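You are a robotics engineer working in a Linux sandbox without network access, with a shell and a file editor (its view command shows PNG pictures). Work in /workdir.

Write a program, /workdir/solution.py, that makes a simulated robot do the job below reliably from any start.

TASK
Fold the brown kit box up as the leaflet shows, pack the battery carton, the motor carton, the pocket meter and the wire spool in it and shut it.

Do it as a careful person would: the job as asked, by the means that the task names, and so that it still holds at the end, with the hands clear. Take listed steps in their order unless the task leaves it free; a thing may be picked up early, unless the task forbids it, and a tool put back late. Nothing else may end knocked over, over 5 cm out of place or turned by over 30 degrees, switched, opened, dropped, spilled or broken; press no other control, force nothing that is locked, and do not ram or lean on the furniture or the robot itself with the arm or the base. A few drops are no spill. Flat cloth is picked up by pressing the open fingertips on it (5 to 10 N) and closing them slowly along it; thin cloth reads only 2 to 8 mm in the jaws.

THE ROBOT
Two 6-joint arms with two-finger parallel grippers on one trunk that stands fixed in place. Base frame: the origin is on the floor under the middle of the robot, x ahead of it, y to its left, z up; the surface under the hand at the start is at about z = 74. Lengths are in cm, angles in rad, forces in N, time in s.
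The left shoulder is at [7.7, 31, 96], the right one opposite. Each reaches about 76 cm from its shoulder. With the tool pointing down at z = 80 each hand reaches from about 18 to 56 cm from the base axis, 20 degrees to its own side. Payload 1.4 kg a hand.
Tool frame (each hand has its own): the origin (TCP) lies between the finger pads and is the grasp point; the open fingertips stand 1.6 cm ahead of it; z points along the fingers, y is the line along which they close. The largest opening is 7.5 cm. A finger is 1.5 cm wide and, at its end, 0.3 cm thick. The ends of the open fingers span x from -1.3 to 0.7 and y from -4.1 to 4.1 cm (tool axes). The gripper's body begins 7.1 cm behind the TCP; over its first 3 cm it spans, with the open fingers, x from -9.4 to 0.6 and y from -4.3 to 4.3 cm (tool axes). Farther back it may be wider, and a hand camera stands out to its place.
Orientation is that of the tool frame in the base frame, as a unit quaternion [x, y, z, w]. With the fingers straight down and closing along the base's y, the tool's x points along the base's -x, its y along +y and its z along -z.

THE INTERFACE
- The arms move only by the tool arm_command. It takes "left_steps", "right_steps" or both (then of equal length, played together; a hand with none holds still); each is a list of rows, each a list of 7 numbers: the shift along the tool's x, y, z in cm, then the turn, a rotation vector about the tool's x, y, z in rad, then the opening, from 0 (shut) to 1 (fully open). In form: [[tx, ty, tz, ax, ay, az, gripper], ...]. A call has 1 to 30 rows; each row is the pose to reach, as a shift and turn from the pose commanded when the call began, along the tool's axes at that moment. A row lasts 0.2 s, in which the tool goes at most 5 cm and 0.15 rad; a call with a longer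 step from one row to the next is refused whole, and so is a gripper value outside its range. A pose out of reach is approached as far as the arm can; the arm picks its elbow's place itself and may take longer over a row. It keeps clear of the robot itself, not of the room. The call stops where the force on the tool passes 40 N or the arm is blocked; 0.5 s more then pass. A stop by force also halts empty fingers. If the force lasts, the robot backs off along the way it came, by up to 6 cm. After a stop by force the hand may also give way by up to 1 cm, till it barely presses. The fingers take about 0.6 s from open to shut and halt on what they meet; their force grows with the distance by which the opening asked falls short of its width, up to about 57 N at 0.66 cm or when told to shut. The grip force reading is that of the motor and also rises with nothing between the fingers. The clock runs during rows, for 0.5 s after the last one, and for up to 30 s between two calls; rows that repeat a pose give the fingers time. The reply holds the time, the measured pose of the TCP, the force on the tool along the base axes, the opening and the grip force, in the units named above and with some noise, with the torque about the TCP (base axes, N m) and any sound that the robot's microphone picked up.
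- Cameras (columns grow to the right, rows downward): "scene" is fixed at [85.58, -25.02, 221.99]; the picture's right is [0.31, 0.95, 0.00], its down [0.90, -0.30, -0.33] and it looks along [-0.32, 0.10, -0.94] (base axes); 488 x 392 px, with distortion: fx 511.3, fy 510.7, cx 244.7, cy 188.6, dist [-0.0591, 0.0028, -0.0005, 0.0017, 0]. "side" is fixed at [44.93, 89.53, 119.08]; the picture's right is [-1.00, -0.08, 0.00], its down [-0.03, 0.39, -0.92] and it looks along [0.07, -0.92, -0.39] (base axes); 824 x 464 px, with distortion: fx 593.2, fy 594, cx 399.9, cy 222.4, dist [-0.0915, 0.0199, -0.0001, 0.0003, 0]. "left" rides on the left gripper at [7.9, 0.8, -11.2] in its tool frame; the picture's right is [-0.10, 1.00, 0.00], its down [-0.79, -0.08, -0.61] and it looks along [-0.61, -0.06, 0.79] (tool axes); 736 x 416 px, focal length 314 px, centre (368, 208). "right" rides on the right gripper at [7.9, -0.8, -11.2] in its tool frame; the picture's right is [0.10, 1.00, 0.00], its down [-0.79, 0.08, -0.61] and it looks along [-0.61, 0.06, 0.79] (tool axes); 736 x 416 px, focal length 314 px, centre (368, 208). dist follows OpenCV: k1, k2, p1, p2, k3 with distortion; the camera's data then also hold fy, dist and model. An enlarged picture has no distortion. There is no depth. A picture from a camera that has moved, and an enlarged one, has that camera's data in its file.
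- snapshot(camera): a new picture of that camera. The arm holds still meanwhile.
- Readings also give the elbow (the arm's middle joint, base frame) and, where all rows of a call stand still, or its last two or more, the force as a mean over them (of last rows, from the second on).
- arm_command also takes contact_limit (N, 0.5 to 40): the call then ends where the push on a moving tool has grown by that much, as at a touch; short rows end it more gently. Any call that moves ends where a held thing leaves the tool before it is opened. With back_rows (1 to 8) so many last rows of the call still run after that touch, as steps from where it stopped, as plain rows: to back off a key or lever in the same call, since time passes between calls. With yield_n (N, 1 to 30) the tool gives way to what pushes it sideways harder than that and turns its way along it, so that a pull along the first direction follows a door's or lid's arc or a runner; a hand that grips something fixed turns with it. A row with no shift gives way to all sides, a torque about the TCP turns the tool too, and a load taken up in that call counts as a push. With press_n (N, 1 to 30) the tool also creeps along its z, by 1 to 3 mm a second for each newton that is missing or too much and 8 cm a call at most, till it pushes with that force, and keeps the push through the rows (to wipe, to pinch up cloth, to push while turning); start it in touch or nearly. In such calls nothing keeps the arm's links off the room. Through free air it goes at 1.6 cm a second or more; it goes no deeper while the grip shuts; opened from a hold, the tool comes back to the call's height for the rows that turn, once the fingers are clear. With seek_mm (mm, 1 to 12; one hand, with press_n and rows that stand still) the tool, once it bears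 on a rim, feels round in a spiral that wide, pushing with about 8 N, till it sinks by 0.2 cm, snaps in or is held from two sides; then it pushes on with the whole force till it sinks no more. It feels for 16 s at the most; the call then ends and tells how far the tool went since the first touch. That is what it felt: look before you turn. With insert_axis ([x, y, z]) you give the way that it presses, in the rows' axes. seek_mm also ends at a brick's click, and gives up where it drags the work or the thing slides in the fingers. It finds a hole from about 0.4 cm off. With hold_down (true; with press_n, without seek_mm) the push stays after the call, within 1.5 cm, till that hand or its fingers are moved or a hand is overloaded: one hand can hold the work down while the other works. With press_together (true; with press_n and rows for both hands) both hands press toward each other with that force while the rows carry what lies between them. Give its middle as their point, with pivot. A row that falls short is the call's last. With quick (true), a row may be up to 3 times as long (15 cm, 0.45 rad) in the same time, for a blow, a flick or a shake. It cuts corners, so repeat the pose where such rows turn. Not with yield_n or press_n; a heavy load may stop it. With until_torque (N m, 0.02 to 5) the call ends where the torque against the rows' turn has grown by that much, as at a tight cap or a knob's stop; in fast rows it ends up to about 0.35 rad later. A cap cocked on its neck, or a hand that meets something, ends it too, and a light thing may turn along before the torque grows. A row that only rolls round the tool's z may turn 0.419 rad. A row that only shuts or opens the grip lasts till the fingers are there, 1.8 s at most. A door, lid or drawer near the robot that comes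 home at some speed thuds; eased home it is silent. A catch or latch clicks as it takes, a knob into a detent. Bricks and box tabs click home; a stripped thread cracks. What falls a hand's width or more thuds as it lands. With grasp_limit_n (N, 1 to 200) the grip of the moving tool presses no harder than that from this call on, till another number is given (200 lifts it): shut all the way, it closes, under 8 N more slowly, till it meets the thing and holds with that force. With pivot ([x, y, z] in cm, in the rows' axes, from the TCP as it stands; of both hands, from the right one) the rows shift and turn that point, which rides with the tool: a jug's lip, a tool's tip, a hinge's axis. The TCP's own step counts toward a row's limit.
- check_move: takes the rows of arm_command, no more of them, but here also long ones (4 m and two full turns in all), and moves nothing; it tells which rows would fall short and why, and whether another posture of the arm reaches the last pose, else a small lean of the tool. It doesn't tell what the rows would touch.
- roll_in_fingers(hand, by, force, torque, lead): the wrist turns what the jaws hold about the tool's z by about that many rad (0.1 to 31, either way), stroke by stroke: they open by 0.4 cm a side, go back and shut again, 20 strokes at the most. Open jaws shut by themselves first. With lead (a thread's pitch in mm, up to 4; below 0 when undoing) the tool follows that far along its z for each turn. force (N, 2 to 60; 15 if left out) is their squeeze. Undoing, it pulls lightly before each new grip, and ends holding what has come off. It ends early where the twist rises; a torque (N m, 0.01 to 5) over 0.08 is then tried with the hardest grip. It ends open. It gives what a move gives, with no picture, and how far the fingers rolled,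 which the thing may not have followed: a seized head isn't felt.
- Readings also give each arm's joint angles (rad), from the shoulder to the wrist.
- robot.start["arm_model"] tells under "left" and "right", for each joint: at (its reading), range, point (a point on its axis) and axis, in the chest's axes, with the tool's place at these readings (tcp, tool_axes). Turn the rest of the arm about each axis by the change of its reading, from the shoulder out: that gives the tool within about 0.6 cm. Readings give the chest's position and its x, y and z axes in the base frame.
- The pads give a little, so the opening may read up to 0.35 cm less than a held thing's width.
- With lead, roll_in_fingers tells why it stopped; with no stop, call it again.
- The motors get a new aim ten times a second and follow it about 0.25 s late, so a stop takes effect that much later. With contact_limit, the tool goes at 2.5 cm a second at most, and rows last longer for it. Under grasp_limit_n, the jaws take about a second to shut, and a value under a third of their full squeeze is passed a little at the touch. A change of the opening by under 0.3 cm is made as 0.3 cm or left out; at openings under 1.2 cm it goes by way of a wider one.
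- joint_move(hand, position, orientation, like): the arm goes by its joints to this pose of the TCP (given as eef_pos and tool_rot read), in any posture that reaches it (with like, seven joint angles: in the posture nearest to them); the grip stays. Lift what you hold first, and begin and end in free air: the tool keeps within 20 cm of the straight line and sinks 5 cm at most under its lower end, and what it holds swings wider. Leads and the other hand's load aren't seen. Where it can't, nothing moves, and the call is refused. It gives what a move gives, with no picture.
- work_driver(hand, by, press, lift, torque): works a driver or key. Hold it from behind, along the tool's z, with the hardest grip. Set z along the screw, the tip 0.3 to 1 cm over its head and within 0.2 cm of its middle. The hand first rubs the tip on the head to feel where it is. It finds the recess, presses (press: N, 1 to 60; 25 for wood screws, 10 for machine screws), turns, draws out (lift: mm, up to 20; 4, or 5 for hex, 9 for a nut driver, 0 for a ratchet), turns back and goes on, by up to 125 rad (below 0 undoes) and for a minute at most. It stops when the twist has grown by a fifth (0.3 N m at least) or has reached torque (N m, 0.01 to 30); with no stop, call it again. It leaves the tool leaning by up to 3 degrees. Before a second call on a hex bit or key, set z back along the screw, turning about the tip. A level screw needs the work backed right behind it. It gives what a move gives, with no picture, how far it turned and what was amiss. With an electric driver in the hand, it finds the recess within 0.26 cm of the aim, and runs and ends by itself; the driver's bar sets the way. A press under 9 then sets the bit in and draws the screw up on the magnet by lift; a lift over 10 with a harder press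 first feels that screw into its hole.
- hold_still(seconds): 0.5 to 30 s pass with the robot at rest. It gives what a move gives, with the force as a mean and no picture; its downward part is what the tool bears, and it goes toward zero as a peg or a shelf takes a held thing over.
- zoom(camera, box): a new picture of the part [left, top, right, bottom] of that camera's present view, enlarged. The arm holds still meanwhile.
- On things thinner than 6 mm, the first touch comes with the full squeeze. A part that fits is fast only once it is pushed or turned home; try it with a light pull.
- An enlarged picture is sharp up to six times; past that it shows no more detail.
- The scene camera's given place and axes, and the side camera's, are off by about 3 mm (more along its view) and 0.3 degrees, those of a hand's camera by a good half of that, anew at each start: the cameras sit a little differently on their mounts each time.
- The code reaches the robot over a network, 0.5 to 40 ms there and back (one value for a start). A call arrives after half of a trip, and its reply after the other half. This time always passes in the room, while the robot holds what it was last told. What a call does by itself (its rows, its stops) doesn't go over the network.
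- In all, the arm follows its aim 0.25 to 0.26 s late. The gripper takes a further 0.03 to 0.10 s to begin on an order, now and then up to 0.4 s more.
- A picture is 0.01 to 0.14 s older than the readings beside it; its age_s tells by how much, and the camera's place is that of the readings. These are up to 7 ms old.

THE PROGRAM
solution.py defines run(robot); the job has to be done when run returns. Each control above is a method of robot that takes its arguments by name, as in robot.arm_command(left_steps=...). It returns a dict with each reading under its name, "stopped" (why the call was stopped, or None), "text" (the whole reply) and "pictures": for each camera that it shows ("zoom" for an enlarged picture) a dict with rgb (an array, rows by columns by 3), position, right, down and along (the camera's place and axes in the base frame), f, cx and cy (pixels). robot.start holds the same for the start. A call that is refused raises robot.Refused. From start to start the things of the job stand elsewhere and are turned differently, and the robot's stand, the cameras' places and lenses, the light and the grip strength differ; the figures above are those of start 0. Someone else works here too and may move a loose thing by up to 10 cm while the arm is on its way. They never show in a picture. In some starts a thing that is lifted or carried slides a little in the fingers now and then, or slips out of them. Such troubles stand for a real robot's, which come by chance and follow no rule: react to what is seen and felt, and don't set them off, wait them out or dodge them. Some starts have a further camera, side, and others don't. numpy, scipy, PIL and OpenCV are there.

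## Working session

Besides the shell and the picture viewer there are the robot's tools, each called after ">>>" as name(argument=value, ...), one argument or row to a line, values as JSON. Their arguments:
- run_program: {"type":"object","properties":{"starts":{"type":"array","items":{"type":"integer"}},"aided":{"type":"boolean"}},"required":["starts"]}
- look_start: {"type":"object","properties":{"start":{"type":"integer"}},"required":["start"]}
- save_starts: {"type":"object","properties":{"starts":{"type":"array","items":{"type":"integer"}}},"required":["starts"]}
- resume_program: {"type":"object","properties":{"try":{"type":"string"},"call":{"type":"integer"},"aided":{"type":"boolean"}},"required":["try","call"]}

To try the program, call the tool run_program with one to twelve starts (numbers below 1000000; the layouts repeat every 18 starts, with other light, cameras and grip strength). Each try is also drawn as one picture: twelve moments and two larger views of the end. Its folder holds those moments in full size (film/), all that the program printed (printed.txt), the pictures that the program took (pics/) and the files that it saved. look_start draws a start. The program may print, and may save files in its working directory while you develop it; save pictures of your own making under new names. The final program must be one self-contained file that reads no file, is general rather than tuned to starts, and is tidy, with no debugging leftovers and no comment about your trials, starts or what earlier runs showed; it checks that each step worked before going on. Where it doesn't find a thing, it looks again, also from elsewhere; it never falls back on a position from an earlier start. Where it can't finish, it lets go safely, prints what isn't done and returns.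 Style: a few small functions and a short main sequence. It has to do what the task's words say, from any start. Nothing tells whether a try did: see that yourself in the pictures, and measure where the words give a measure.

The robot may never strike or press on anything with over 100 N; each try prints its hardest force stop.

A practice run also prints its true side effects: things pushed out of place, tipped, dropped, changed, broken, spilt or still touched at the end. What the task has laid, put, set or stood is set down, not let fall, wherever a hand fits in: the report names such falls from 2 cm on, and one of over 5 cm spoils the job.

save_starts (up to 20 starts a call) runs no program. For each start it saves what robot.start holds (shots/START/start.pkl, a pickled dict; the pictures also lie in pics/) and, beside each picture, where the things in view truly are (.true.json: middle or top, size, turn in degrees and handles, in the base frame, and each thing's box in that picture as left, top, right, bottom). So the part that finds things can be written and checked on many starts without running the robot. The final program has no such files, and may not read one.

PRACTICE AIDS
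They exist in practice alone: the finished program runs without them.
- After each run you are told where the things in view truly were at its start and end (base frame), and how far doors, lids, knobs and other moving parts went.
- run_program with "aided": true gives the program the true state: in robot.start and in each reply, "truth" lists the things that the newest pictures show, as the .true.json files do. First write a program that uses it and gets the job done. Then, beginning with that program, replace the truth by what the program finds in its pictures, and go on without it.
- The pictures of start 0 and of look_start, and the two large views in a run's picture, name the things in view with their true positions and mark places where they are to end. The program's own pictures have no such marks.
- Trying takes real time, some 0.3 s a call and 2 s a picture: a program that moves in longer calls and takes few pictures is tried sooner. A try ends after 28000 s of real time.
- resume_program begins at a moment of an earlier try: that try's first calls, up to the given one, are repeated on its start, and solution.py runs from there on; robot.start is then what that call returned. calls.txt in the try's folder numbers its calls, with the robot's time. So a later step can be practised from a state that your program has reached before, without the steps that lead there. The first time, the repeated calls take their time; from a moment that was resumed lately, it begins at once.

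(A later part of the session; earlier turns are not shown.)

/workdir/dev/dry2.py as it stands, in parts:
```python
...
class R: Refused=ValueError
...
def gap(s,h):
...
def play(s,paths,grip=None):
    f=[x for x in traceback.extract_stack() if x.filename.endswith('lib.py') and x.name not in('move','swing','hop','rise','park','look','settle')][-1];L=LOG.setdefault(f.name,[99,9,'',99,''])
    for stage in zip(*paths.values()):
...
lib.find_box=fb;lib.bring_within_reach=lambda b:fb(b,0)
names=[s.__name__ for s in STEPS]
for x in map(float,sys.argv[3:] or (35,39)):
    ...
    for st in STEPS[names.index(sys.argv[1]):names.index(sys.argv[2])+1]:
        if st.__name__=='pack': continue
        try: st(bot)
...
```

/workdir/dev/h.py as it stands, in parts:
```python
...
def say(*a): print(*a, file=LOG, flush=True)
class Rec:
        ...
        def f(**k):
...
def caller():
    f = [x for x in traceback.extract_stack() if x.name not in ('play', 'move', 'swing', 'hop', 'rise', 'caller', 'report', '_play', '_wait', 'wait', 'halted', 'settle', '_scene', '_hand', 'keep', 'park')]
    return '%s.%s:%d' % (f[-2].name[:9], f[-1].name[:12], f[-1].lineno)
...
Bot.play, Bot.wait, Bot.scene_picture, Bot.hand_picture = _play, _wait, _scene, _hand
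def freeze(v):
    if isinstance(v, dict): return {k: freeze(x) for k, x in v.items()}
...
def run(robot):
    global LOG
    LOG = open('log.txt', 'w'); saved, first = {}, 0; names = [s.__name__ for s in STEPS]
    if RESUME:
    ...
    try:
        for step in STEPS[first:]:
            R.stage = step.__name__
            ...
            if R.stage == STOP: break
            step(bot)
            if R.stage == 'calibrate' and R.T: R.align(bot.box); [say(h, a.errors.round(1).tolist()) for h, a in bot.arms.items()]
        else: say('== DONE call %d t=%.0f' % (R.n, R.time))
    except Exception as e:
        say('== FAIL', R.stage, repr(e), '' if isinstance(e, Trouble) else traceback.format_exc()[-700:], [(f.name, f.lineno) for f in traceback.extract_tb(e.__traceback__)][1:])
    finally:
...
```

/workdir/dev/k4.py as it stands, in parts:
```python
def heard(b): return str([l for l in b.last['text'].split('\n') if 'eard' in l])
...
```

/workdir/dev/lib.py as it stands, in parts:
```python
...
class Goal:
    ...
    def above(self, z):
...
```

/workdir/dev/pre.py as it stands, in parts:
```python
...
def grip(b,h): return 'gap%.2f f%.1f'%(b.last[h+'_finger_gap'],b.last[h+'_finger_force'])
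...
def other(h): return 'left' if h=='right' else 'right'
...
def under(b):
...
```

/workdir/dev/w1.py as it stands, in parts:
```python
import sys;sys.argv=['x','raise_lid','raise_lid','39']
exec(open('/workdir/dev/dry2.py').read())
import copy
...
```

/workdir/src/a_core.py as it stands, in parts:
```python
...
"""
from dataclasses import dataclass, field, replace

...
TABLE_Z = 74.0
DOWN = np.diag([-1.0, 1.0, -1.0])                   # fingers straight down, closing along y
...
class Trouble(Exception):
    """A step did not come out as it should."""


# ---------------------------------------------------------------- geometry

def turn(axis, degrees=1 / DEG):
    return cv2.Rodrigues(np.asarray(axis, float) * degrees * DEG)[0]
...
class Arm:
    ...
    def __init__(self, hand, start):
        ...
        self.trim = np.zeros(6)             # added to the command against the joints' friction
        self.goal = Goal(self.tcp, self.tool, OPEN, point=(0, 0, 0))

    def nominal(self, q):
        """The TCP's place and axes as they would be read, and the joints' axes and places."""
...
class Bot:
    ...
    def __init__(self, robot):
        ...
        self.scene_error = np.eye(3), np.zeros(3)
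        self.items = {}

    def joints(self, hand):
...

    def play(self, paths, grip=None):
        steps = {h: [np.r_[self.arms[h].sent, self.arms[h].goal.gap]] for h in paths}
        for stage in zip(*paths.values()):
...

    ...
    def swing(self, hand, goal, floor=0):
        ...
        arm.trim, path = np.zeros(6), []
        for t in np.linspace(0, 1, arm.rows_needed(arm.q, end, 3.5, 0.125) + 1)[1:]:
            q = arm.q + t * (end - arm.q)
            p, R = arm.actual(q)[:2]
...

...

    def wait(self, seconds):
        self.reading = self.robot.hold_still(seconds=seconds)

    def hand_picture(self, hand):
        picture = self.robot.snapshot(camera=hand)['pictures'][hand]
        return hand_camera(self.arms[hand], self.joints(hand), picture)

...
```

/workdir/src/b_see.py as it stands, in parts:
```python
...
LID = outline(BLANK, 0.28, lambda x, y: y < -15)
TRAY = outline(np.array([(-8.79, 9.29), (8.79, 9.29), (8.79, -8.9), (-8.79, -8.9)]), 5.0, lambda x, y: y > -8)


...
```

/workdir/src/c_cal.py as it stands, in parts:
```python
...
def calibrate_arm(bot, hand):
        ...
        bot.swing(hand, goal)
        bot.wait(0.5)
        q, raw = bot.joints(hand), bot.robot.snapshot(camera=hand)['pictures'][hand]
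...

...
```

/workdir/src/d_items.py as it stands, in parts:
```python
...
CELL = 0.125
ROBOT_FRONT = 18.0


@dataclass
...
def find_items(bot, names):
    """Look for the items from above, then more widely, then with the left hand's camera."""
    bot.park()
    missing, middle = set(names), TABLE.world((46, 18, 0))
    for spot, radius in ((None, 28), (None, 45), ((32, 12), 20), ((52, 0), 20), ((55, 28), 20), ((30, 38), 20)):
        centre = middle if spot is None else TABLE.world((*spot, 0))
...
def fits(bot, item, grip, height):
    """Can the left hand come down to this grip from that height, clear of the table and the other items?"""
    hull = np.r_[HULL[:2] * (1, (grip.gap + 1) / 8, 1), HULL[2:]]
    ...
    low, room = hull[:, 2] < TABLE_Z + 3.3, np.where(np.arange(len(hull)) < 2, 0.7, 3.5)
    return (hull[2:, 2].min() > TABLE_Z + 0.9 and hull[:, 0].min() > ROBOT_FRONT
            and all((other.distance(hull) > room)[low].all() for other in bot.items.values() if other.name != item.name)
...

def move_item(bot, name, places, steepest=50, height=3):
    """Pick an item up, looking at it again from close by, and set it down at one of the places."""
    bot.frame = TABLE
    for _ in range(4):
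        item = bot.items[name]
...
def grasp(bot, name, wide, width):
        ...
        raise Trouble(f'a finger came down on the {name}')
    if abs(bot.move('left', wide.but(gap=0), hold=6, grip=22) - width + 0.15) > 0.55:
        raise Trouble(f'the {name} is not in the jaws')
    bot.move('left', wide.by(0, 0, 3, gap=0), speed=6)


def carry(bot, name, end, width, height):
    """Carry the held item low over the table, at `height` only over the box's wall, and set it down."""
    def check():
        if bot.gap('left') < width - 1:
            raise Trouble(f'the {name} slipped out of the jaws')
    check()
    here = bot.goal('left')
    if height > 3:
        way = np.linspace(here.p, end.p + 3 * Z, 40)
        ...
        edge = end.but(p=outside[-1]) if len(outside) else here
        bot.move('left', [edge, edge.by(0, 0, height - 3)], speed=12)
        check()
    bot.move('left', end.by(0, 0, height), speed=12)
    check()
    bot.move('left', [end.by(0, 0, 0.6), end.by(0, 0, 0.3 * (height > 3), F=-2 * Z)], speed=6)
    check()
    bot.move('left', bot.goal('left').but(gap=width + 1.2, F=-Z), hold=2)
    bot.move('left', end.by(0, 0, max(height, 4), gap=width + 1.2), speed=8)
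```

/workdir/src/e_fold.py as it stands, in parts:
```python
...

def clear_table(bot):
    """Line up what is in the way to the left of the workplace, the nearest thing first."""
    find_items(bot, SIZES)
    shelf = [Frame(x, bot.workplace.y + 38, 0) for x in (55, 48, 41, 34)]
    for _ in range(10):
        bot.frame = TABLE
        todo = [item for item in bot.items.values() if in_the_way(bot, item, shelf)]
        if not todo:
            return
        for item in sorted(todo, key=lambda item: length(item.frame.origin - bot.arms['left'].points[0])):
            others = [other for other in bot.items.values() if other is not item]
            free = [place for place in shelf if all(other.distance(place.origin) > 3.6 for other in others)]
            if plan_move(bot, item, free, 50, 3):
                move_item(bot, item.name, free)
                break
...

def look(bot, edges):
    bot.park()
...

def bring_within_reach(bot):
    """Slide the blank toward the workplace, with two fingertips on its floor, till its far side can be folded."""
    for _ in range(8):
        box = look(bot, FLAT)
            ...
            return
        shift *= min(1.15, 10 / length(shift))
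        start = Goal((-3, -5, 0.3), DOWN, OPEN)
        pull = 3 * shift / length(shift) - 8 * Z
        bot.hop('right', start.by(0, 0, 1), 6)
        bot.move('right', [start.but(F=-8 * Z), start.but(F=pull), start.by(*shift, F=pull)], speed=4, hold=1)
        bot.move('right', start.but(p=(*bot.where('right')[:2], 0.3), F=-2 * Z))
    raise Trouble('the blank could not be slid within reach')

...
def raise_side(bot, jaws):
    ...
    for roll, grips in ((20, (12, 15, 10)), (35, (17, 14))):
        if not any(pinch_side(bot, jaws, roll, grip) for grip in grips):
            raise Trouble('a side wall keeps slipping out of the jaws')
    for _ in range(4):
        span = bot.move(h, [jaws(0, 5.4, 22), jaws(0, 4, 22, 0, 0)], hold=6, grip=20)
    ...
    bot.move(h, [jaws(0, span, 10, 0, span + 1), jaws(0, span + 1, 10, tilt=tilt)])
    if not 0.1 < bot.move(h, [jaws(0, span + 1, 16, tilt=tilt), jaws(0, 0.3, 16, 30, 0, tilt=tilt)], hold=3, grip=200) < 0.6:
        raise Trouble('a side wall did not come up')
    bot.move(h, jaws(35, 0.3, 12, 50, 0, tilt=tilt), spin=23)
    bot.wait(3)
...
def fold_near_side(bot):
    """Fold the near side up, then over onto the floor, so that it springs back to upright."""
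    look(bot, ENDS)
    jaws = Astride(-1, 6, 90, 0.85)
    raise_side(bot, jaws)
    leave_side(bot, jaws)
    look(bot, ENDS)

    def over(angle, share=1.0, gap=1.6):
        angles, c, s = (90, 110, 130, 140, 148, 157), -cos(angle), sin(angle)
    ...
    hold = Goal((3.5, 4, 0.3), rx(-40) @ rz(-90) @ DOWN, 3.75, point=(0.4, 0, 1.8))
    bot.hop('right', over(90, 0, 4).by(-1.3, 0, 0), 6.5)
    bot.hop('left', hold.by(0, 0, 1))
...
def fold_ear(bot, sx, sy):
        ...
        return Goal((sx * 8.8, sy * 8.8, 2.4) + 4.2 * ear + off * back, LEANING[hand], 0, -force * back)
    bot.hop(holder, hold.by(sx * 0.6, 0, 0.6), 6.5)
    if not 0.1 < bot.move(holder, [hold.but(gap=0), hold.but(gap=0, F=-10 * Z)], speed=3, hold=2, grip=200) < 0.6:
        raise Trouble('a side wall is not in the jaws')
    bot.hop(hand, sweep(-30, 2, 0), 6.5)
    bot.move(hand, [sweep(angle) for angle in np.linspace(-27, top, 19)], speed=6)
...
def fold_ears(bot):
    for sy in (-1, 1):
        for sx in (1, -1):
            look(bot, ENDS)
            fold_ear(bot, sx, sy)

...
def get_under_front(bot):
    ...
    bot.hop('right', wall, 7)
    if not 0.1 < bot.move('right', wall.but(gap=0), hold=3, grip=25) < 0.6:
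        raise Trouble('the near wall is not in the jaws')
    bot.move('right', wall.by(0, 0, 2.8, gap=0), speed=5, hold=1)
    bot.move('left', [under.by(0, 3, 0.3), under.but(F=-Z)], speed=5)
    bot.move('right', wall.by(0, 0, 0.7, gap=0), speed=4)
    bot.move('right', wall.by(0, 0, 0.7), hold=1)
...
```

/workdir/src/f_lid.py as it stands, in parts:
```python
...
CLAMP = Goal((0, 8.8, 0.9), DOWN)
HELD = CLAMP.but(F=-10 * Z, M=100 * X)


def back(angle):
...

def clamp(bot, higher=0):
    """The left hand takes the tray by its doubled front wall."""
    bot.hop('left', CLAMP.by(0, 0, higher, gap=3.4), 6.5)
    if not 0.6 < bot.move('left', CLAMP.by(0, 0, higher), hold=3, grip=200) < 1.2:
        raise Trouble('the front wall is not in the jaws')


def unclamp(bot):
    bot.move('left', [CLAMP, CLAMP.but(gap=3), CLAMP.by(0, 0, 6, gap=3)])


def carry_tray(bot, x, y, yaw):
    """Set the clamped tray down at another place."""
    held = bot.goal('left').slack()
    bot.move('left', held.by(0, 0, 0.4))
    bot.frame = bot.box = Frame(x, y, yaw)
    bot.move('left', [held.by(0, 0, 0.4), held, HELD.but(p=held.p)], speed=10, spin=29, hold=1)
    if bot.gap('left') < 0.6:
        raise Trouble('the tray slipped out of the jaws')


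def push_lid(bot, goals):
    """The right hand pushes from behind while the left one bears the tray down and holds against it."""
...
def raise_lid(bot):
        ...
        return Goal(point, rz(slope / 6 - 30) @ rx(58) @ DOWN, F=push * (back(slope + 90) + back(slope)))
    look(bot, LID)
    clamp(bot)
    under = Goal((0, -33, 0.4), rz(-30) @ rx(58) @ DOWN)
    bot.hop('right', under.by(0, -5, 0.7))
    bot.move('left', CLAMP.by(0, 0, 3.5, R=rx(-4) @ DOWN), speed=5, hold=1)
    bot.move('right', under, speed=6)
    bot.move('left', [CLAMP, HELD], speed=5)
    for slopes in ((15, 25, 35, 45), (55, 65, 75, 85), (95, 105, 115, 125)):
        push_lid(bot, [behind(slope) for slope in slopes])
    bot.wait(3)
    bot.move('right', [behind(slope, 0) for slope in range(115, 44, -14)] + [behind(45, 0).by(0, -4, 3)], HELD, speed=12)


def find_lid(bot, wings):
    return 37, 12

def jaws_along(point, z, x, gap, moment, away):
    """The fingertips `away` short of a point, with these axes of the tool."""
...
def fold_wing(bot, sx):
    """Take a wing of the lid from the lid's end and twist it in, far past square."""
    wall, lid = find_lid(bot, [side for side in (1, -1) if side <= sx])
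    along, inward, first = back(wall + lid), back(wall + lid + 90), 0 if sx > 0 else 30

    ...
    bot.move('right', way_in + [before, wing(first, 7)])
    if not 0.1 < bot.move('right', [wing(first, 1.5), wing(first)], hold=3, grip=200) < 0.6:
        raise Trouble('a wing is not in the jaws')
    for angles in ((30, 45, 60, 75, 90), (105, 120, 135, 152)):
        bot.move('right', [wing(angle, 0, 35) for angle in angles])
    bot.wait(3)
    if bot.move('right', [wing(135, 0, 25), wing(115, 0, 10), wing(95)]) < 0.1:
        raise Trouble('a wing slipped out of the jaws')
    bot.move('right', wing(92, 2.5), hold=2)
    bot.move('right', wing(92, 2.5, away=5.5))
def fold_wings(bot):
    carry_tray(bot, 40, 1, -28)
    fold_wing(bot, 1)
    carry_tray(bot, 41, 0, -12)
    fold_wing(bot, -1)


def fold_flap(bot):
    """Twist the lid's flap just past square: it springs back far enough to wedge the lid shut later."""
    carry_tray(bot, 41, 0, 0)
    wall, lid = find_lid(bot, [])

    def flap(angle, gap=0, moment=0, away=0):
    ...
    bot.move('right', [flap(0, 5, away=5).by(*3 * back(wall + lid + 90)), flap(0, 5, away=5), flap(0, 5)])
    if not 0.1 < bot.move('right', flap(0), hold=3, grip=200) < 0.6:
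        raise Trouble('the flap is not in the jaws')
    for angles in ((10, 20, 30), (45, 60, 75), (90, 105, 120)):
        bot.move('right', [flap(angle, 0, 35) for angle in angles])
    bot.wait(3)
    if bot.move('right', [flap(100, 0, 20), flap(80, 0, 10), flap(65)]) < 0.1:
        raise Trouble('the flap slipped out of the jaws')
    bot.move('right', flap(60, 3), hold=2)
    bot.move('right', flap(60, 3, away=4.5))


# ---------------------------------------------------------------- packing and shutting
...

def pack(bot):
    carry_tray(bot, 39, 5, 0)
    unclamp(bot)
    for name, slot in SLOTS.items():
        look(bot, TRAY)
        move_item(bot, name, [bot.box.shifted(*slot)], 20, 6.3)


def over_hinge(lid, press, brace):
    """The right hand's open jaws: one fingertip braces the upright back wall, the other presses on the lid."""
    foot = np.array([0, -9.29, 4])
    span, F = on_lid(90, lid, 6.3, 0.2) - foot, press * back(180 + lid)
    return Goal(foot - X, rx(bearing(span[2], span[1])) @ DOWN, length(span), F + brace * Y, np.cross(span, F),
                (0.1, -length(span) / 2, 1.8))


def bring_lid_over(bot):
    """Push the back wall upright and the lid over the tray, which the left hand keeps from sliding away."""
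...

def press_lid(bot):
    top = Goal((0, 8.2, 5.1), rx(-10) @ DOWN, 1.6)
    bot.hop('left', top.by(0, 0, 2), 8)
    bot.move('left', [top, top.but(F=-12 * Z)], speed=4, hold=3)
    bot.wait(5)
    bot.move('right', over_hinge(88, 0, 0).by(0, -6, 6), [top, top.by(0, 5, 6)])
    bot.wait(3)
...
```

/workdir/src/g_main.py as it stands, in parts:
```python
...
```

View /workdir/tmp/a.png

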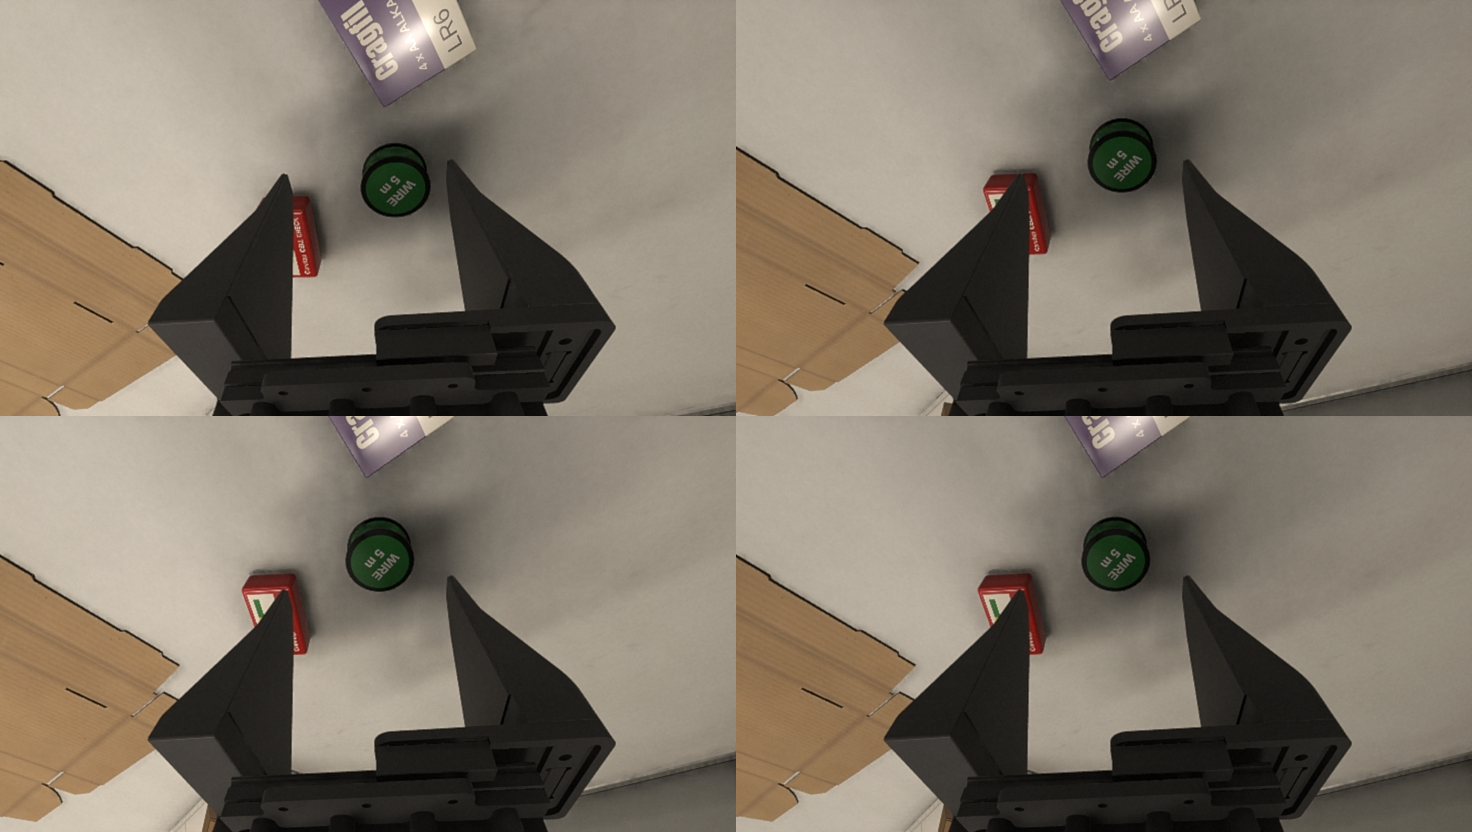

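```bash
cd /workdir && cp -r src tmp/src_091 && python3 - <<'EOF'
def sub(p,*pairs):
    s=open(p).read()
    for a,b in zip(pairs[::2],pairs[1::2]):
        assert s.count(a)==1,(p,a,s.count(a))
        s=s.replace(a,b)
    open(p,'w').write(s)
open('dev/ed.py','w').write('''def sub(p,*pairs):
    p='/workdir/src/'+p+'.py' if '/' not in p else p
    s=open(p).read()
    for a,b in zip(pairs[::2],pairs[1::2]):
        assert s.count(a)==1,(p,a,s.count(a))
        s=s.replace(a,b)
    open(p,'w').write(s)
''')
sub('src/a_core.py',
"""        for t in np.linspace(0, 1, arm.rows_needed(arm.q, end, 3.5, 0.125) + 1)[1:]:
""","""        for t in (1 - cos(np.linspace(0, 180, arm.rows_needed(arm.q, end, 2.8, 0.095) + 1)[1:])) / 2:
""",
"""        self.goal = Goal(self.tcp, self.tool, OPEN, point=(0, 0, 0))
""","""        self.goal = Goal(self.tcp, self.tool, OPEN, point=(0, 0, 0))
        self.taken_at = np.inf              # the height at which the jaws last took hold
""",
"""    def play(self, paths, grip=None):
""","""    def take(self, hand, goals, what, thickness=(0.1, 0.6), grip=200, hold=3, speed=15):
        \"\"\"Shut the jaws along the goals, and check that they hold something of the right thickness.\"\"\"
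        self.move(hand, goals, speed=speed, hold=hold, grip=grip)
        self.arms[hand].taken_at = self.goal(hand).about(np.array(TIP)).p[2]
        self.check(hand, what, thickness)

    def check(self, hand, what, thickness=(0.1, 0.6)):
        if not thickness[0] < self.gap(hand) < thickness[1]:
            raise Trouble(f'{what} is not in the jaws')

    def play(self, paths, grip=None):
""",
"""    def wait(self, seconds):
""","""    def let_go(self, hand):
        \"\"\"Set down what the hand holds, open it, draw it back along its fingers and park it.\"\"\"
        here = self.goal(hand).about(np.array(TIP)).slack()
        if here.gap == 0 and self.gap(hand) > 0.1:
            here.p[2] = min(here.p[2], self.arms[hand].taken_at)
        free = here.but(gap=min(OPEN, self.gap(hand) + 1.5))
        for goals in ([here], [free, free], [free.by(*-4 * free.R[:, 2])]):
            with suppress(Trouble):
                self.move(hand, goals, speed=6)
        for _ in range(3):
            with suppress(Trouble):
                self.park(hand)

    def wait(self, seconds):
""",
"""    def hand_picture(self, hand):
""","""    def hand_picture(self, hand):
        self.wait(1)
""",
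"from dataclasses","from contextlib import suppress\nfrom dataclasses",
"""        self.items = {}
""","""        self.items, self.walls_up, self.lid = {}, False, None
""")
sub('src/c_cal.py',"bot.wait(0.5)","bot.wait(0.7)")

sub('src/d_items.py',
"""    return (hull[2:, 2].min() > TABLE_Z + 0.9 and""","""    if bot.walls_up:
        fingers = [(x, side * (grip.gap / 2 + y), z) for x, y, z in FINGER for side in (1, -1)]
        out = abs(bot.box.local(TABLE.world(grip.p + (fingers - grip.point) @ grip.R.T))[:, :2]).max(1)
        if out.max() > 8.3 and out.min() < 9.6:
            return False
    return (hull[2:, 2].min() > TABLE_Z + 0.9 and""",
"clear of the table and the other items?","clear of the table, the walls and the other items?",
"ROBOT_FRONT = 18.0\n","ROBOT_FRONT = 18.0\nFINGER = [(0.7, 0.3, 1.8), (-1.3, 0.3, 1.8), (0.7, 1.4, -2.2), (-3.5, 1.4, -2.2)]     # its outer side, from its pad\n",
"""    if abs(bot.move('left', wide.but(gap=0), hold=6, grip=22) - width + 0.15) > 0.55:
        raise Trouble(f'the {name} is not in the jaws')
""","""    bot.take('left', wide.but(gap=0), f'the {name}', (width - 0.7, width + 0.4), grip=22, hold=6)
""",
"""    def check():
        if bot.gap('left') < width - 1:
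            raise Trouble(f'the {name} slipped out of the jaws')
    check()
    here = bot.goal('left')
""","""    def go(goals, speed):
        bot.move('left', goals, speed=speed)
        bot.check('left', f'the {name}', (width - 1, OPEN))
    here = bot.goal('left').by(0, 0, 3)
    go(here, 6)
""",
"""    bot.move('left', wide.by(0, 0, 3, gap=0), speed=6)
""","",
"""        bot.move('left', [edge, edge.by(0, 0, height - 3)], speed=12)
        check()
    bot.move('left', end.by(0, 0, height), speed=12)
    check()
    bot.move('left', [end.by(0, 0, 0.6), end.by(0, 0, 0.3 * (height > 3), F=-2 * Z)], speed=6)
    check()
""","""        go([edge, edge.by(0, 0, height - 3)], 12)
    go(end.by(0, 0, height), 12)
    go([end.by(0, 0, 0.6), end.by(0, 0, 0.3 * (height > 3), F=-2 * Z)], 6)
""")

sub('src/e_fold.py',
'''def bring_within_reach(bot):
    """Slide the blank toward the workplace, with two fingertips on its floor, till its far side can be folded."""
''','''def slide_box(bot, shift, yaw=0):
    """Shift and turn the box with two fingertips on its floor."""
    start = Goal((-3, -4, 0.3), DOWN, OPEN)
    end = start.moved(rz(yaw), shift)
    pull = 3 * (end.p - start.p) / length(end.p - start.p) - 8 * Z
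    bot.hop('right', start.by(0, 0, 1), 6.5)
    bot.move('right', [start.but(F=-8 * Z), start.but(F=pull), end.but(F=pull)], speed=4, spin=10, hold=1)
    bot.move('right', end.but(p=(*bot.where('right')[:2], 0.3), F=-2 * Z))


def look_at_workplace(bot, edges):
    """Find the box, and slide it back if it has left the workplace."""
    for _ in range(4):
        box = look(bot, edges)
        if box.near(bot.workplace, 2.5, 7):
            return
        slide_box(bot, box.local(bot.workplace.origin), bot.workplace.yaw - box.yaw)
    raise Trouble('the box could not be slid back to the workplace')


def bring_within_reach(bot):
    """Slide the blank toward the workplace till its far side can be folded."""
''',
"""        shift *= min(1.15, 10 / length(shift))
        start = Goal((-3, -5, 0.3), DOWN, OPEN)
        pull = 3 * shift / length(shift) - 8 * Z
        bot.hop('right', start.by(0, 0, 1), 6)
        bot.move('right', [start.but(F=-8 * Z), start.but(F=pull), start.by(*shift, F=pull)], speed=4, hold=1)
        bot.move('right', start.but(p=(*bot.where('right')[:2], 0.3), F=-2 * Z))
""","""        slide_box(bot, shift * min(1.15, 10 / length(shift)))
""",
"""        if not any(pinch_side(bot, jaws, roll, grip) for grip in grips):
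            raise Trouble('a side wall keeps slipping out of the jaws')
""","""        if not any(pinch_side(bot, jaws, roll, grip) for grip in grips):
            break
""",
"""    if not 0.1 < bot.move(h, [jaws(0, span + 1, 16, tilt=tilt), jaws(0, 0.3, 16, 30, 0, tilt=tilt)], hold=3, grip=200) < 0.6:
        raise Trouble('a side wall did not come up')
""","""    bot.take(h, [jaws(0, span + 1, 16, tilt=tilt), jaws(0, 0.3, 16, 30, 0, tilt=tilt)], 'a side wall')
""",
'''    """Fold the near side up, then over onto the floor, so that it springs back to upright."""
    look(bot, ENDS)
    jaws = Astride(-1, 6, 90, 0.85)
    raise_side(bot, jaws)
    leave_side(bot, jaws)
    look(bot, ENDS)

''','''    look_at_workplace(bot, ENDS)
    jaws = Astride(-1, 6, 90, 0.85)
    raise_side(bot, jaws)
    leave_side(bot, jaws)


def crease_near_side(bot):
    """Push the near side over onto the floor, so that it springs back to upright."""
''',
"""    bot.hop('right', over(90, 0, 4)""","""    look_at_workplace(bot, ENDS)
    bot.hop('right', over(90, 0, 4)""",
"""    bot.hop(holder, hold.by(sx * 0.6, 0, 0.6), 6.5)
    if not 0.1 < bot.move(holder, [hold.but(gap=0), hold.but(gap=0, F=-10 * Z)], speed=3, hold=2, grip=200) < 0.6:
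        raise Trouble('a side wall is not in the jaws')
""","""    look_at_workplace(bot, ENDS)
    bot.hop(holder, hold.by(sx * 0.6, 0, 0.6), 6.5)
    bot.take(holder, [hold.but(gap=0), hold.but(gap=0, F=-10 * Z)], 'a side wall', hold=2, speed=3)
""",
"""            look(bot, ENDS)
            fold_ear(bot, sx, sy)
""","""            attempt(bot, fold_ear, sx, sy)
""",
"""    if not 0.1 < bot.move('right', wall.but(gap=0), hold=3, grip=25) < 0.6:
        raise Trouble('the near wall is not in the jaws')
    bot.move('right', wall.by(0, 0, 2.8, gap=0), speed=5, hold=1)
    bot.move('left', [under.by(0, 3, 0.3), under.but(F=-Z)], speed=5)
""","""    bot.take('right', wall.but(gap=0), 'the near wall', grip=25)
    bot.move('right', wall.by(0, 0, 2.8, gap=0), speed=5, hold=1)
    bot.check('right', 'the near wall')
    bot.move('left', [under.by(0, 3, 0.3), under.but(F=-Z)], speed=5)
    bot.check('right', 'the near wall')
""",
"""    look(bot, LID)
    top = Goal((0, 8.6, 5.1), rz(-90) @ DOWN)
    bot.hop('left', top.by(0, 0, 1), 7)
    for press in (10, 20, 27):
        bot.move('left', top.but(F=-press * Z), speed=3, hold=2)
    bot.move('left', [top, top.by(0, 0, 2)])
    if 'click' not in bot.heard:
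        raise Trouble('the tabs did not click')
""","""    look_at_workplace(bot, LID)
    for x in (0, 4.7, -4.7):
        top = Goal((x, 8.6, 5.1), rz(-90) @ DOWN)
        bot.hop('left', top.by(0, 0, 1), 7)
        for press in (10, 20, 27):
            bot.move('left', top.but(F=-press * Z), speed=3, hold=2)
        bot.move('left', [top, top.by(0, 0, 2)])
        if bot.heard.count('click') >= 2:
            bot.walls_up = True
            return
    raise Trouble('the tabs did not click')
""",
"""    look(bot, ENDS)
    get_under_front(bot)""","""    look_at_workplace(bot, ENDS)
    get_under_front(bot)""")

# clear_table/pack share one loop
s=open('src/e_fold.py').read()
a=s.index('def clear_table(bot):');b=s.index('def look(bot, edges):')
s=s[:a]+'''def clear_table(bot):
    """Line up what is in the way to the left of the workplace, the nearest thing first."""
    shelf = [Frame(x, bot.workplace.y + 38, 0) for x in (55, 48, 41, 34)]
    for _ in range(12):
        find_items(bot, SIZES)
        todo = [item for item in bot.items.values() if in_the_way(bot, item, shelf)]
        if not todo:
            return
        todo.sort(key=lambda item: length(item.frame.origin - bot.arms['left'].points[0]))
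        move_one(bot, {item.name: shelf for item in todo}, 50, 3)
    raise Trouble('the table could not be cleared')


'''+s[b:]
open('src/e_fold.py','w').write(s)
sub('src/d_items.py',
'''def move_item(bot, name, places, steepest=50, height=3):
    """Pick an item up, looking at it again from close by, and set it down at one of the places."""
    bot.frame = TABLE
''','''def move_one(bot, wishes, steepest, height):
    """Of the items wished at some places, move the first that can be moved to a free one."""
    for name, places in wishes.items():
        others = [other for other in bot.items.values() if other.name != name]
        free = [place for place in places if all(other.distance(place.origin) > 3.3 for other in others)]
        if plan_move(bot, bot.items[name], free, steepest, height):
            return move_item(bot, name, free, steepest, height)
    raise Trouble(f'there is no way to move the {" or the ".join(wishes)}')


def move_item(bot, name, places, steepest, height):
    """Pick an item up, looking at it again from close by, and set it down at one of the places."""
''',
"""    bot.park()
    missing, middle""","""    bot.park()
    bot.frame = TABLE
    missing, middle""")

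s=open('src/f_lid.py').read()
a=s.index('def clamp(');b=s.index('def push_lid(')
s=s[:a]+'''def clamp(bot, higher=0):
    """The left hand takes the tray by its doubled front wall."""
    bot.hop('left', CLAMP.by(0, 0, higher, gap=3.4), 6.5)
    bot.take('left', CLAMP.by(0, 0, higher), 'the front wall', FRONT_WALL)


def carry_tray(bot, place, higher=0):
    """The left hand sets the tray down at another place and keeps hold of it."""
    if bot.goal('left').gap > 0 or bot.gap('left') < FRONT_WALL[0]:
        look(bot, TRAY)
        clamp(bot, higher)
    held = bot.goal('left').slack()
    bot.move('left', held.by(0, 0, 0.4))
    bot.frame = bot.box = place
    bot.move('left', [held.by(0, 0, 0.4), held, HELD.but(p=held.p)], speed=10, spin=29, hold=1)
    bot.check('left', 'the front wall', FRONT_WALL)


'''+s[b:]
a=s.index('def find_lid(');b=s.index('def jaws_along(')
s=s[:a]+'''def find_lid(bot):
    """The angles of the back wall and of the lid on it, from the slope at which the lid's outline fits best."""
    def share(wall, lid):
        edges = (LID - np.outer((1, 0, 0), on_lid(0, 0, 0))) @ rx(wall + lid)
        edges[:, 0] += on_lid(wall, lid, 0)
        edges = edges @ bot.box.R.T
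        edges[:, 0] += bot.box.origin
        pixels, _, found = find_edges(brown, picture, edges, 6)
        return (found / (1 + (length(pixels - project(picture, edges[:, 0])) / 3) ** 2)).mean()
    bot.park('right')
    picture = bot.scene_picture(bot.box.world((0, -22, 8)), 19)
    brown = brownness(picture)
    return max(((min(slope, 37), max(0, slope - 37)) for slope in range(70)), key=lambda angles: share(*angles))


'''+s[b:]
a=s.index('def pack(');b=s.index('def over_hinge(')
s=s[:a]+'''def pack(bot):
    """Put each thing at its place in the tray, till all are seen to lie there."""
    carry_tray(bot, Frame(39, 5, 0))
    bot.move('left', [bot.goal('left').slack(), CLAMP.but(gap=3), CLAMP.by(0, 0, 6, gap=3)])
    todo = list(SLOTS)
    for _ in range(9):
        box = look(bot, TRAY)
        find_items(bot, todo)
        places = {name: box.shifted(*slot) for name, slot in SLOTS.items()}
        todo = [name for name in SLOTS if length(bot.items[name].frame.origin - places[name].origin) > 1.5]
        if all(abs(box.local(item.corners())[:, :2]).max() < 7.9 for item in bot.items.values()):
            return
        move_one(bot, {name: [places[name], *places.values()] for name in todo}, 20, 6.3)
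    raise Trouble('not all the things could be packed')


'''+s[b:]
open('src/f_lid.py','w').write(s)
sub('src/f_lid.py',
"HELD = CLAMP.but(F=-10 * Z, M=100 * X)\n","HELD = CLAMP.but(F=-10 * Z, M=100 * X)\nFRONT_WALL = (0.6, 1.2)         # its least and greatest thickness\n",
"""    look(bot, LID)
    clamp(bot)
""","""    look_at_workplace(bot, TRAY)
    clamp(bot)
""",
"(95, 105, 115, 125))","(95, 105, 114, 122))",
"range(115, 44, -14)] + [behind(45, 0).by(0, -4, 3)], HELD, speed=12)\n","""range(112, 41, -14)] + [behind(42, 0).by(0, -4, 3)], HELD, speed=12)
    bot.lid = find_lid(bot)
    if sum(bot.lid) < 39:
        raise Trouble('the lid did not stay up')
""",
"    wall, lid = find_lid(bot, [side for side in (1, -1) if side <= sx])\n","    carry_tray(bot, Frame(40, 1, -28) if sx > 0 else Frame(43, 10, -6))\n    wall, lid = bot.lid\n",
"""    if not 0.1 < bot.move('right', [wing(first, 1.5), wing(first)], hold=3, grip=200) < 0.6:
        raise Trouble('a wing is not in the jaws')
""","""    bot.take('right', [wing(first, 1.5), wing(first)], 'a wing')
""",
"""    if bot.move('right', [wing(135, 0, 25), wing(115, 0, 10), wing(95)]) < 0.1:
        raise Trouble('a wing slipped out of the jaws')
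""","""    bot.move('right', [wing(135, 0, 25), wing(115, 0, 10), wing(95)])
    bot.check('right', 'a wing')
""",
"""    carry_tray(bot, 40, 1, -28)
    fold_wing(bot, 1)
    carry_tray(bot, 41, 0, -12)
    fold_wing(bot, -1)
""","""    for sx in (1, -1):
        attempt(bot, fold_wing, sx)
""",
"""    carry_tray(bot, 41, 0, 0)
    wall, lid = find_lid(bot, [])
""","""    carry_tray(bot, Frame(42, 5, 0))
    wall, lid = bot.lid
""",
"""    if not 0.1 < bot.move('right', flap(0), hold=3, grip=200) < 0.6:
        raise Trouble('the flap is not in the jaws')
""","""    bot.take('right', flap(0), 'the flap')
""",
"""    if bot.move('right', [flap(100, 0, 20), flap(80, 0, 10), flap(65)]) < 0.1:
        raise Trouble('the flap slipped out of the jaws')
""","""    bot.move('right', [flap(100, 0, 20), flap(80, 0, 10), flap(65)])
    bot.check('right', 'the flap')
""",
"""    look(bot, TRAY)
    clamp(bot, 2.1)
    carry_tray(bot, 41, 0, -12)
""","""    carry_tray(bot, Frame(41, 0, -12), 2.1)
""",
"""    press_lid(bot)
""","""    press_lid(bot)
    box = look(bot, TRAY)
    picture = bot.scene_picture(box.origin, 16)
    if find_edges(brownness(picture), picture, placed(BACK, box, picture), 6)[2].mean() < 0.6:
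        raise Trouble('the lid did not stay shut')
""")
sub('src/b_see.py',
"TRAY = outline(np.array([(-8.79, 9.29), (8.79, 9.29), (8.79, -8.9), (-8.79, -8.9)]), 5.0, lambda x, y: y > -8)\n",
"RIM = np.array([(-8.79, 9.29), (8.79, 9.29), (8.79, -9.35), (-8.79, -9.35)])\nTRAY = outline(RIM, 5.0, lambda x, y: y > -8)\nBACK = outline(RIM, 5.0, lambda x, y: y < -9.3)\n")
open('src/g_main.py','w').write('''# ---------------------------------------------------------------- the job

STEPS = [(calibrate, 'find the blank'),
         (choose_workplace, 'find the things to pack'),
         (clear_table, 'make room'),
         (fold_far_side, 'fold the far side'),
         (fold_near_side, 'fold the near side'),
         (crease_near_side, 'crease the near side'),
         (fold_ears, 'fold the ears'),
         (fold_front, 'fold the front wall'),
         (lock_front, 'lock the front wall'),
         (raise_lid, 'raise the back wall and the lid'),
         (fold_wings, 'fold the wings'),
         (fold_flap, 'fold the flap'),
         (pack, 'pack the things'),
         (shut, 'shut the lid')]


def attempt(bot, step, *args):
    """Do a step. Where it goes wrong, let go and begin it anew."""
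    for _ in range(4):
        try:
            return step(bot, *args)
        except (Trouble, bot.robot.Refused) as trouble:
            print(f'{step.__name__}: {trouble}')
            bot.let_go('right')
            bot.let_go('left')
    raise GivenUp


def run(robot):
    bot = Bot(robot)
    for done, (step, _) in enumerate(STEPS):
        try:
            attempt(bot, step)
        except GivenUp:
            print('Not done:', '; '.join(what for _, what in STEPS[done:]))
            return
    print('The box is folded, packed and shut.')
''')
sub('src/a_core.py','''    """A step did not come out as it should."""
''','''    """A step did not come out as it should."""


class GivenUp(Exception):
    """A step went wrong time after time."""
''')
sub('dev/h.py',"names = [s.__name__ for s in STEPS]","names = [s.__name__ for s, _ in STEPS]",
"for step in STEPS[first:]:","for step, _ in STEPS[first:]:",
"            step(bot)\n","            attempt(bot, step)\n",
"'' if isinstance(e, Trouble) else","'' if isinstance(e, GivenUp) else",
"def freeze(v):","""def print(*a, **k):
    if k: return __builtins__['print'](*a, **k) if isinstance(__builtins__, dict) else __builtins__.print(*a, **k)
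    say('== !', *a, [f.lineno for f in traceback.extract_tb(sys.exc_info()[2])][1:] if sys.exc_info()[2] else '')
_FL = find_lid
def find_lid(bot):
    r = _FL(bot); say('== lid', r); return r
def freeze(v):""",
"'keep', 'park')","'keep', 'park', 'take', 'attempt')")
sub('dev/dry2.py',"names=[s.__name__ for s in STEPS]","STEPS=[s for s,_ in STEPS];names=[s.__name__ for s in STEPS];lib.attempt=lambda b,s,*a:s(b,*a);Bot.check=lambda *a:None;lib.find_lid=lambda b:(b.park('right'),(37,10))[1];Bot.scene_picture=lambda *a:(_ for _ in ()).throw(Trouble('pic'))",
"'look','settle')","'look','settle','take')","if st.__name__=='pack': continue","if st.__name__=='pack': carry_tray(bot,Frame(39,5,0));bot.move('left',CLAMP.by(0,0,6,gap=3));continue")
EOF
./B final; python3 dev/dry2.py fold_far_side shut 36 39
```

```text
Traceback (most recent call last):
  File "/workdir/dev/dry2.py", line 31, in <module>
    if st.__name__=='pack': carry_tray(bot,Frame(39,5,0));bot.move('left',CLAMP.by(0,0,6,gap=3));continue
                                                          ~~~~~~~~^^^^^^^^^^^^^^^^^^^^^^^^^^^^^^
  File "/workdir/dev/lib.py", line 274, in move
    self.play({h: [path[min(len(path), -(-k * len(path) // n)) - 1] for k in range(1, n + hold + 1)]
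    ~~~~~~~~~^^^^^^^^^^^^^^^^^^^^^^^^^^^^^^^^^^^^^^^^^^^^^^^^^^^^^^^^^^^^^^^^^^^^^^^^^^^^^^^^^^^^^^^
  File "/workdir/dev/dry2.py", line 15, in play
    f=[x for x in traceback.extract_stack() if x.filename.endswith('lib.py') and x.name not in('move','swing','hop','rise','park','look','settle','take')][-1];L=LOG.setdefault(f.name,[99,9,'',99,''])
      ~~~~~~~~~~~~~~~~~~~~~~~~~~~~~~~~~~~~~~~~~~~~~~~~~~~~~~~~~~~~~~~~~~~~~~~~~~~~~~~~~~~~~~~~~~~~~~~~~~~~~~~~~~~~~~~~~~~~~~~~~~~~~~~~~~~~~~~~~~~~~~~~~~~~^^^^
IndexError: list index out of range
```

```bash
cd /workdir && python3 - <<'EOF'
import sys;sys.path.insert(0,'dev')
from ed import sub
s=open('src/f_lid.py').read()
a=s.index('SLOTS =');b=s.index('def over_hinge(')
s=s[:a]+'''SLOTS = [(3.4, -3.2), (-3.4, -3.2), (3.4, 3.3), (-3.4, 3.3)]


def pack(bot):
    """Put each thing at a free place in the tray, till all are seen to lie there, clear of the walls."""
    todo = list(SIZES)
    for _ in range(9):
        if not look(bot, TRAY).near(PACKING_PLACE, 3, 10):
            carry_tray(bot, PACKING_PLACE, 2.1)
            unclamp(bot)
            continue
        find_items(bot, todo)
        places = [bot.box.shifted(*slot) for slot in SLOTS]
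        out = {name: abs(bot.box.local(bot.items[name].corners())[:, :2]).max() for name in SIZES}
        if max(out.values()) < 7.9:
            return
        todo = [name for name in SIZES if out[name] >= 7.9 or all(bot.items[name].distance(p.origin) for p in places)]
        move_one(bot, sorted(todo, key=lambda name: out[name] > 9), places, 20, 6.3)
    raise Trouble('not all the things could be packed')


'''+s[b:]
open('src/f_lid.py','w').write(s)
sub('f_lid',"def push_lid(","""def unclamp(bot):
    held = bot.goal('left').slack()
    bot.move('left', [held, held.but(gap=3), held.but(gap=3).above(7)])


def push_lid(""",
"Frame(42, 5, 0)","PACKING_PLACE",
"    bot.move('right', flap(60, 3, away=4.5))\n","    bot.move('right', flap(60, 3, away=4.5))\n    unclamp(bot)\n",
"FRONT_WALL = (0.6","PACKING_PLACE = Frame(39, 6, 0)\nFRONT_WALL = (0.6")
sub('d_items','''def move_one(bot, wishes, steepest, height):
    """Of the items wished at some places, move the first that can be moved to a free one."""
    for name, places in wishes.items():''','''def move_one(bot, names, places, steepest, height):
    """Move the first of the items that can be moved to a free one of the places."""
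    for name in names:''','.join(wishes)','.join(names)')
sub('e_fold',"move_one(bot, {item.name: shelf for item in todo}, 50, 3)","move_one(bot, [item.name for item in todo], shelf, 50, 3)")
sub('/workdir/dev/dry2.py',"carry_tray(bot,Frame(39,5,0));bot.move('left',CLAMP.by(0,0,6,gap=3));continue","continue")
EOF
./B final; python3 dev/dry2.py fold_far_side shut 36 39
```

```text
36.0 shut pic [('shut', 1452), ('<lambda>', 26)]
36.0 raise_side plate2.0; pinch_side plate1.4; fold_ear plate1.4; roll_front_over arm1.0:1205 ; raise_lid lim0.09 r J4:1298 
39.0 shut pic [('shut', 1452), ('<lambda>', 26)]
39.0 roll_front_over arm1.0:1205 ; raise_lid lim0.09 r J4:1298 
```

```bash
cd /workdir && ./B
```

```text
(no output)
```

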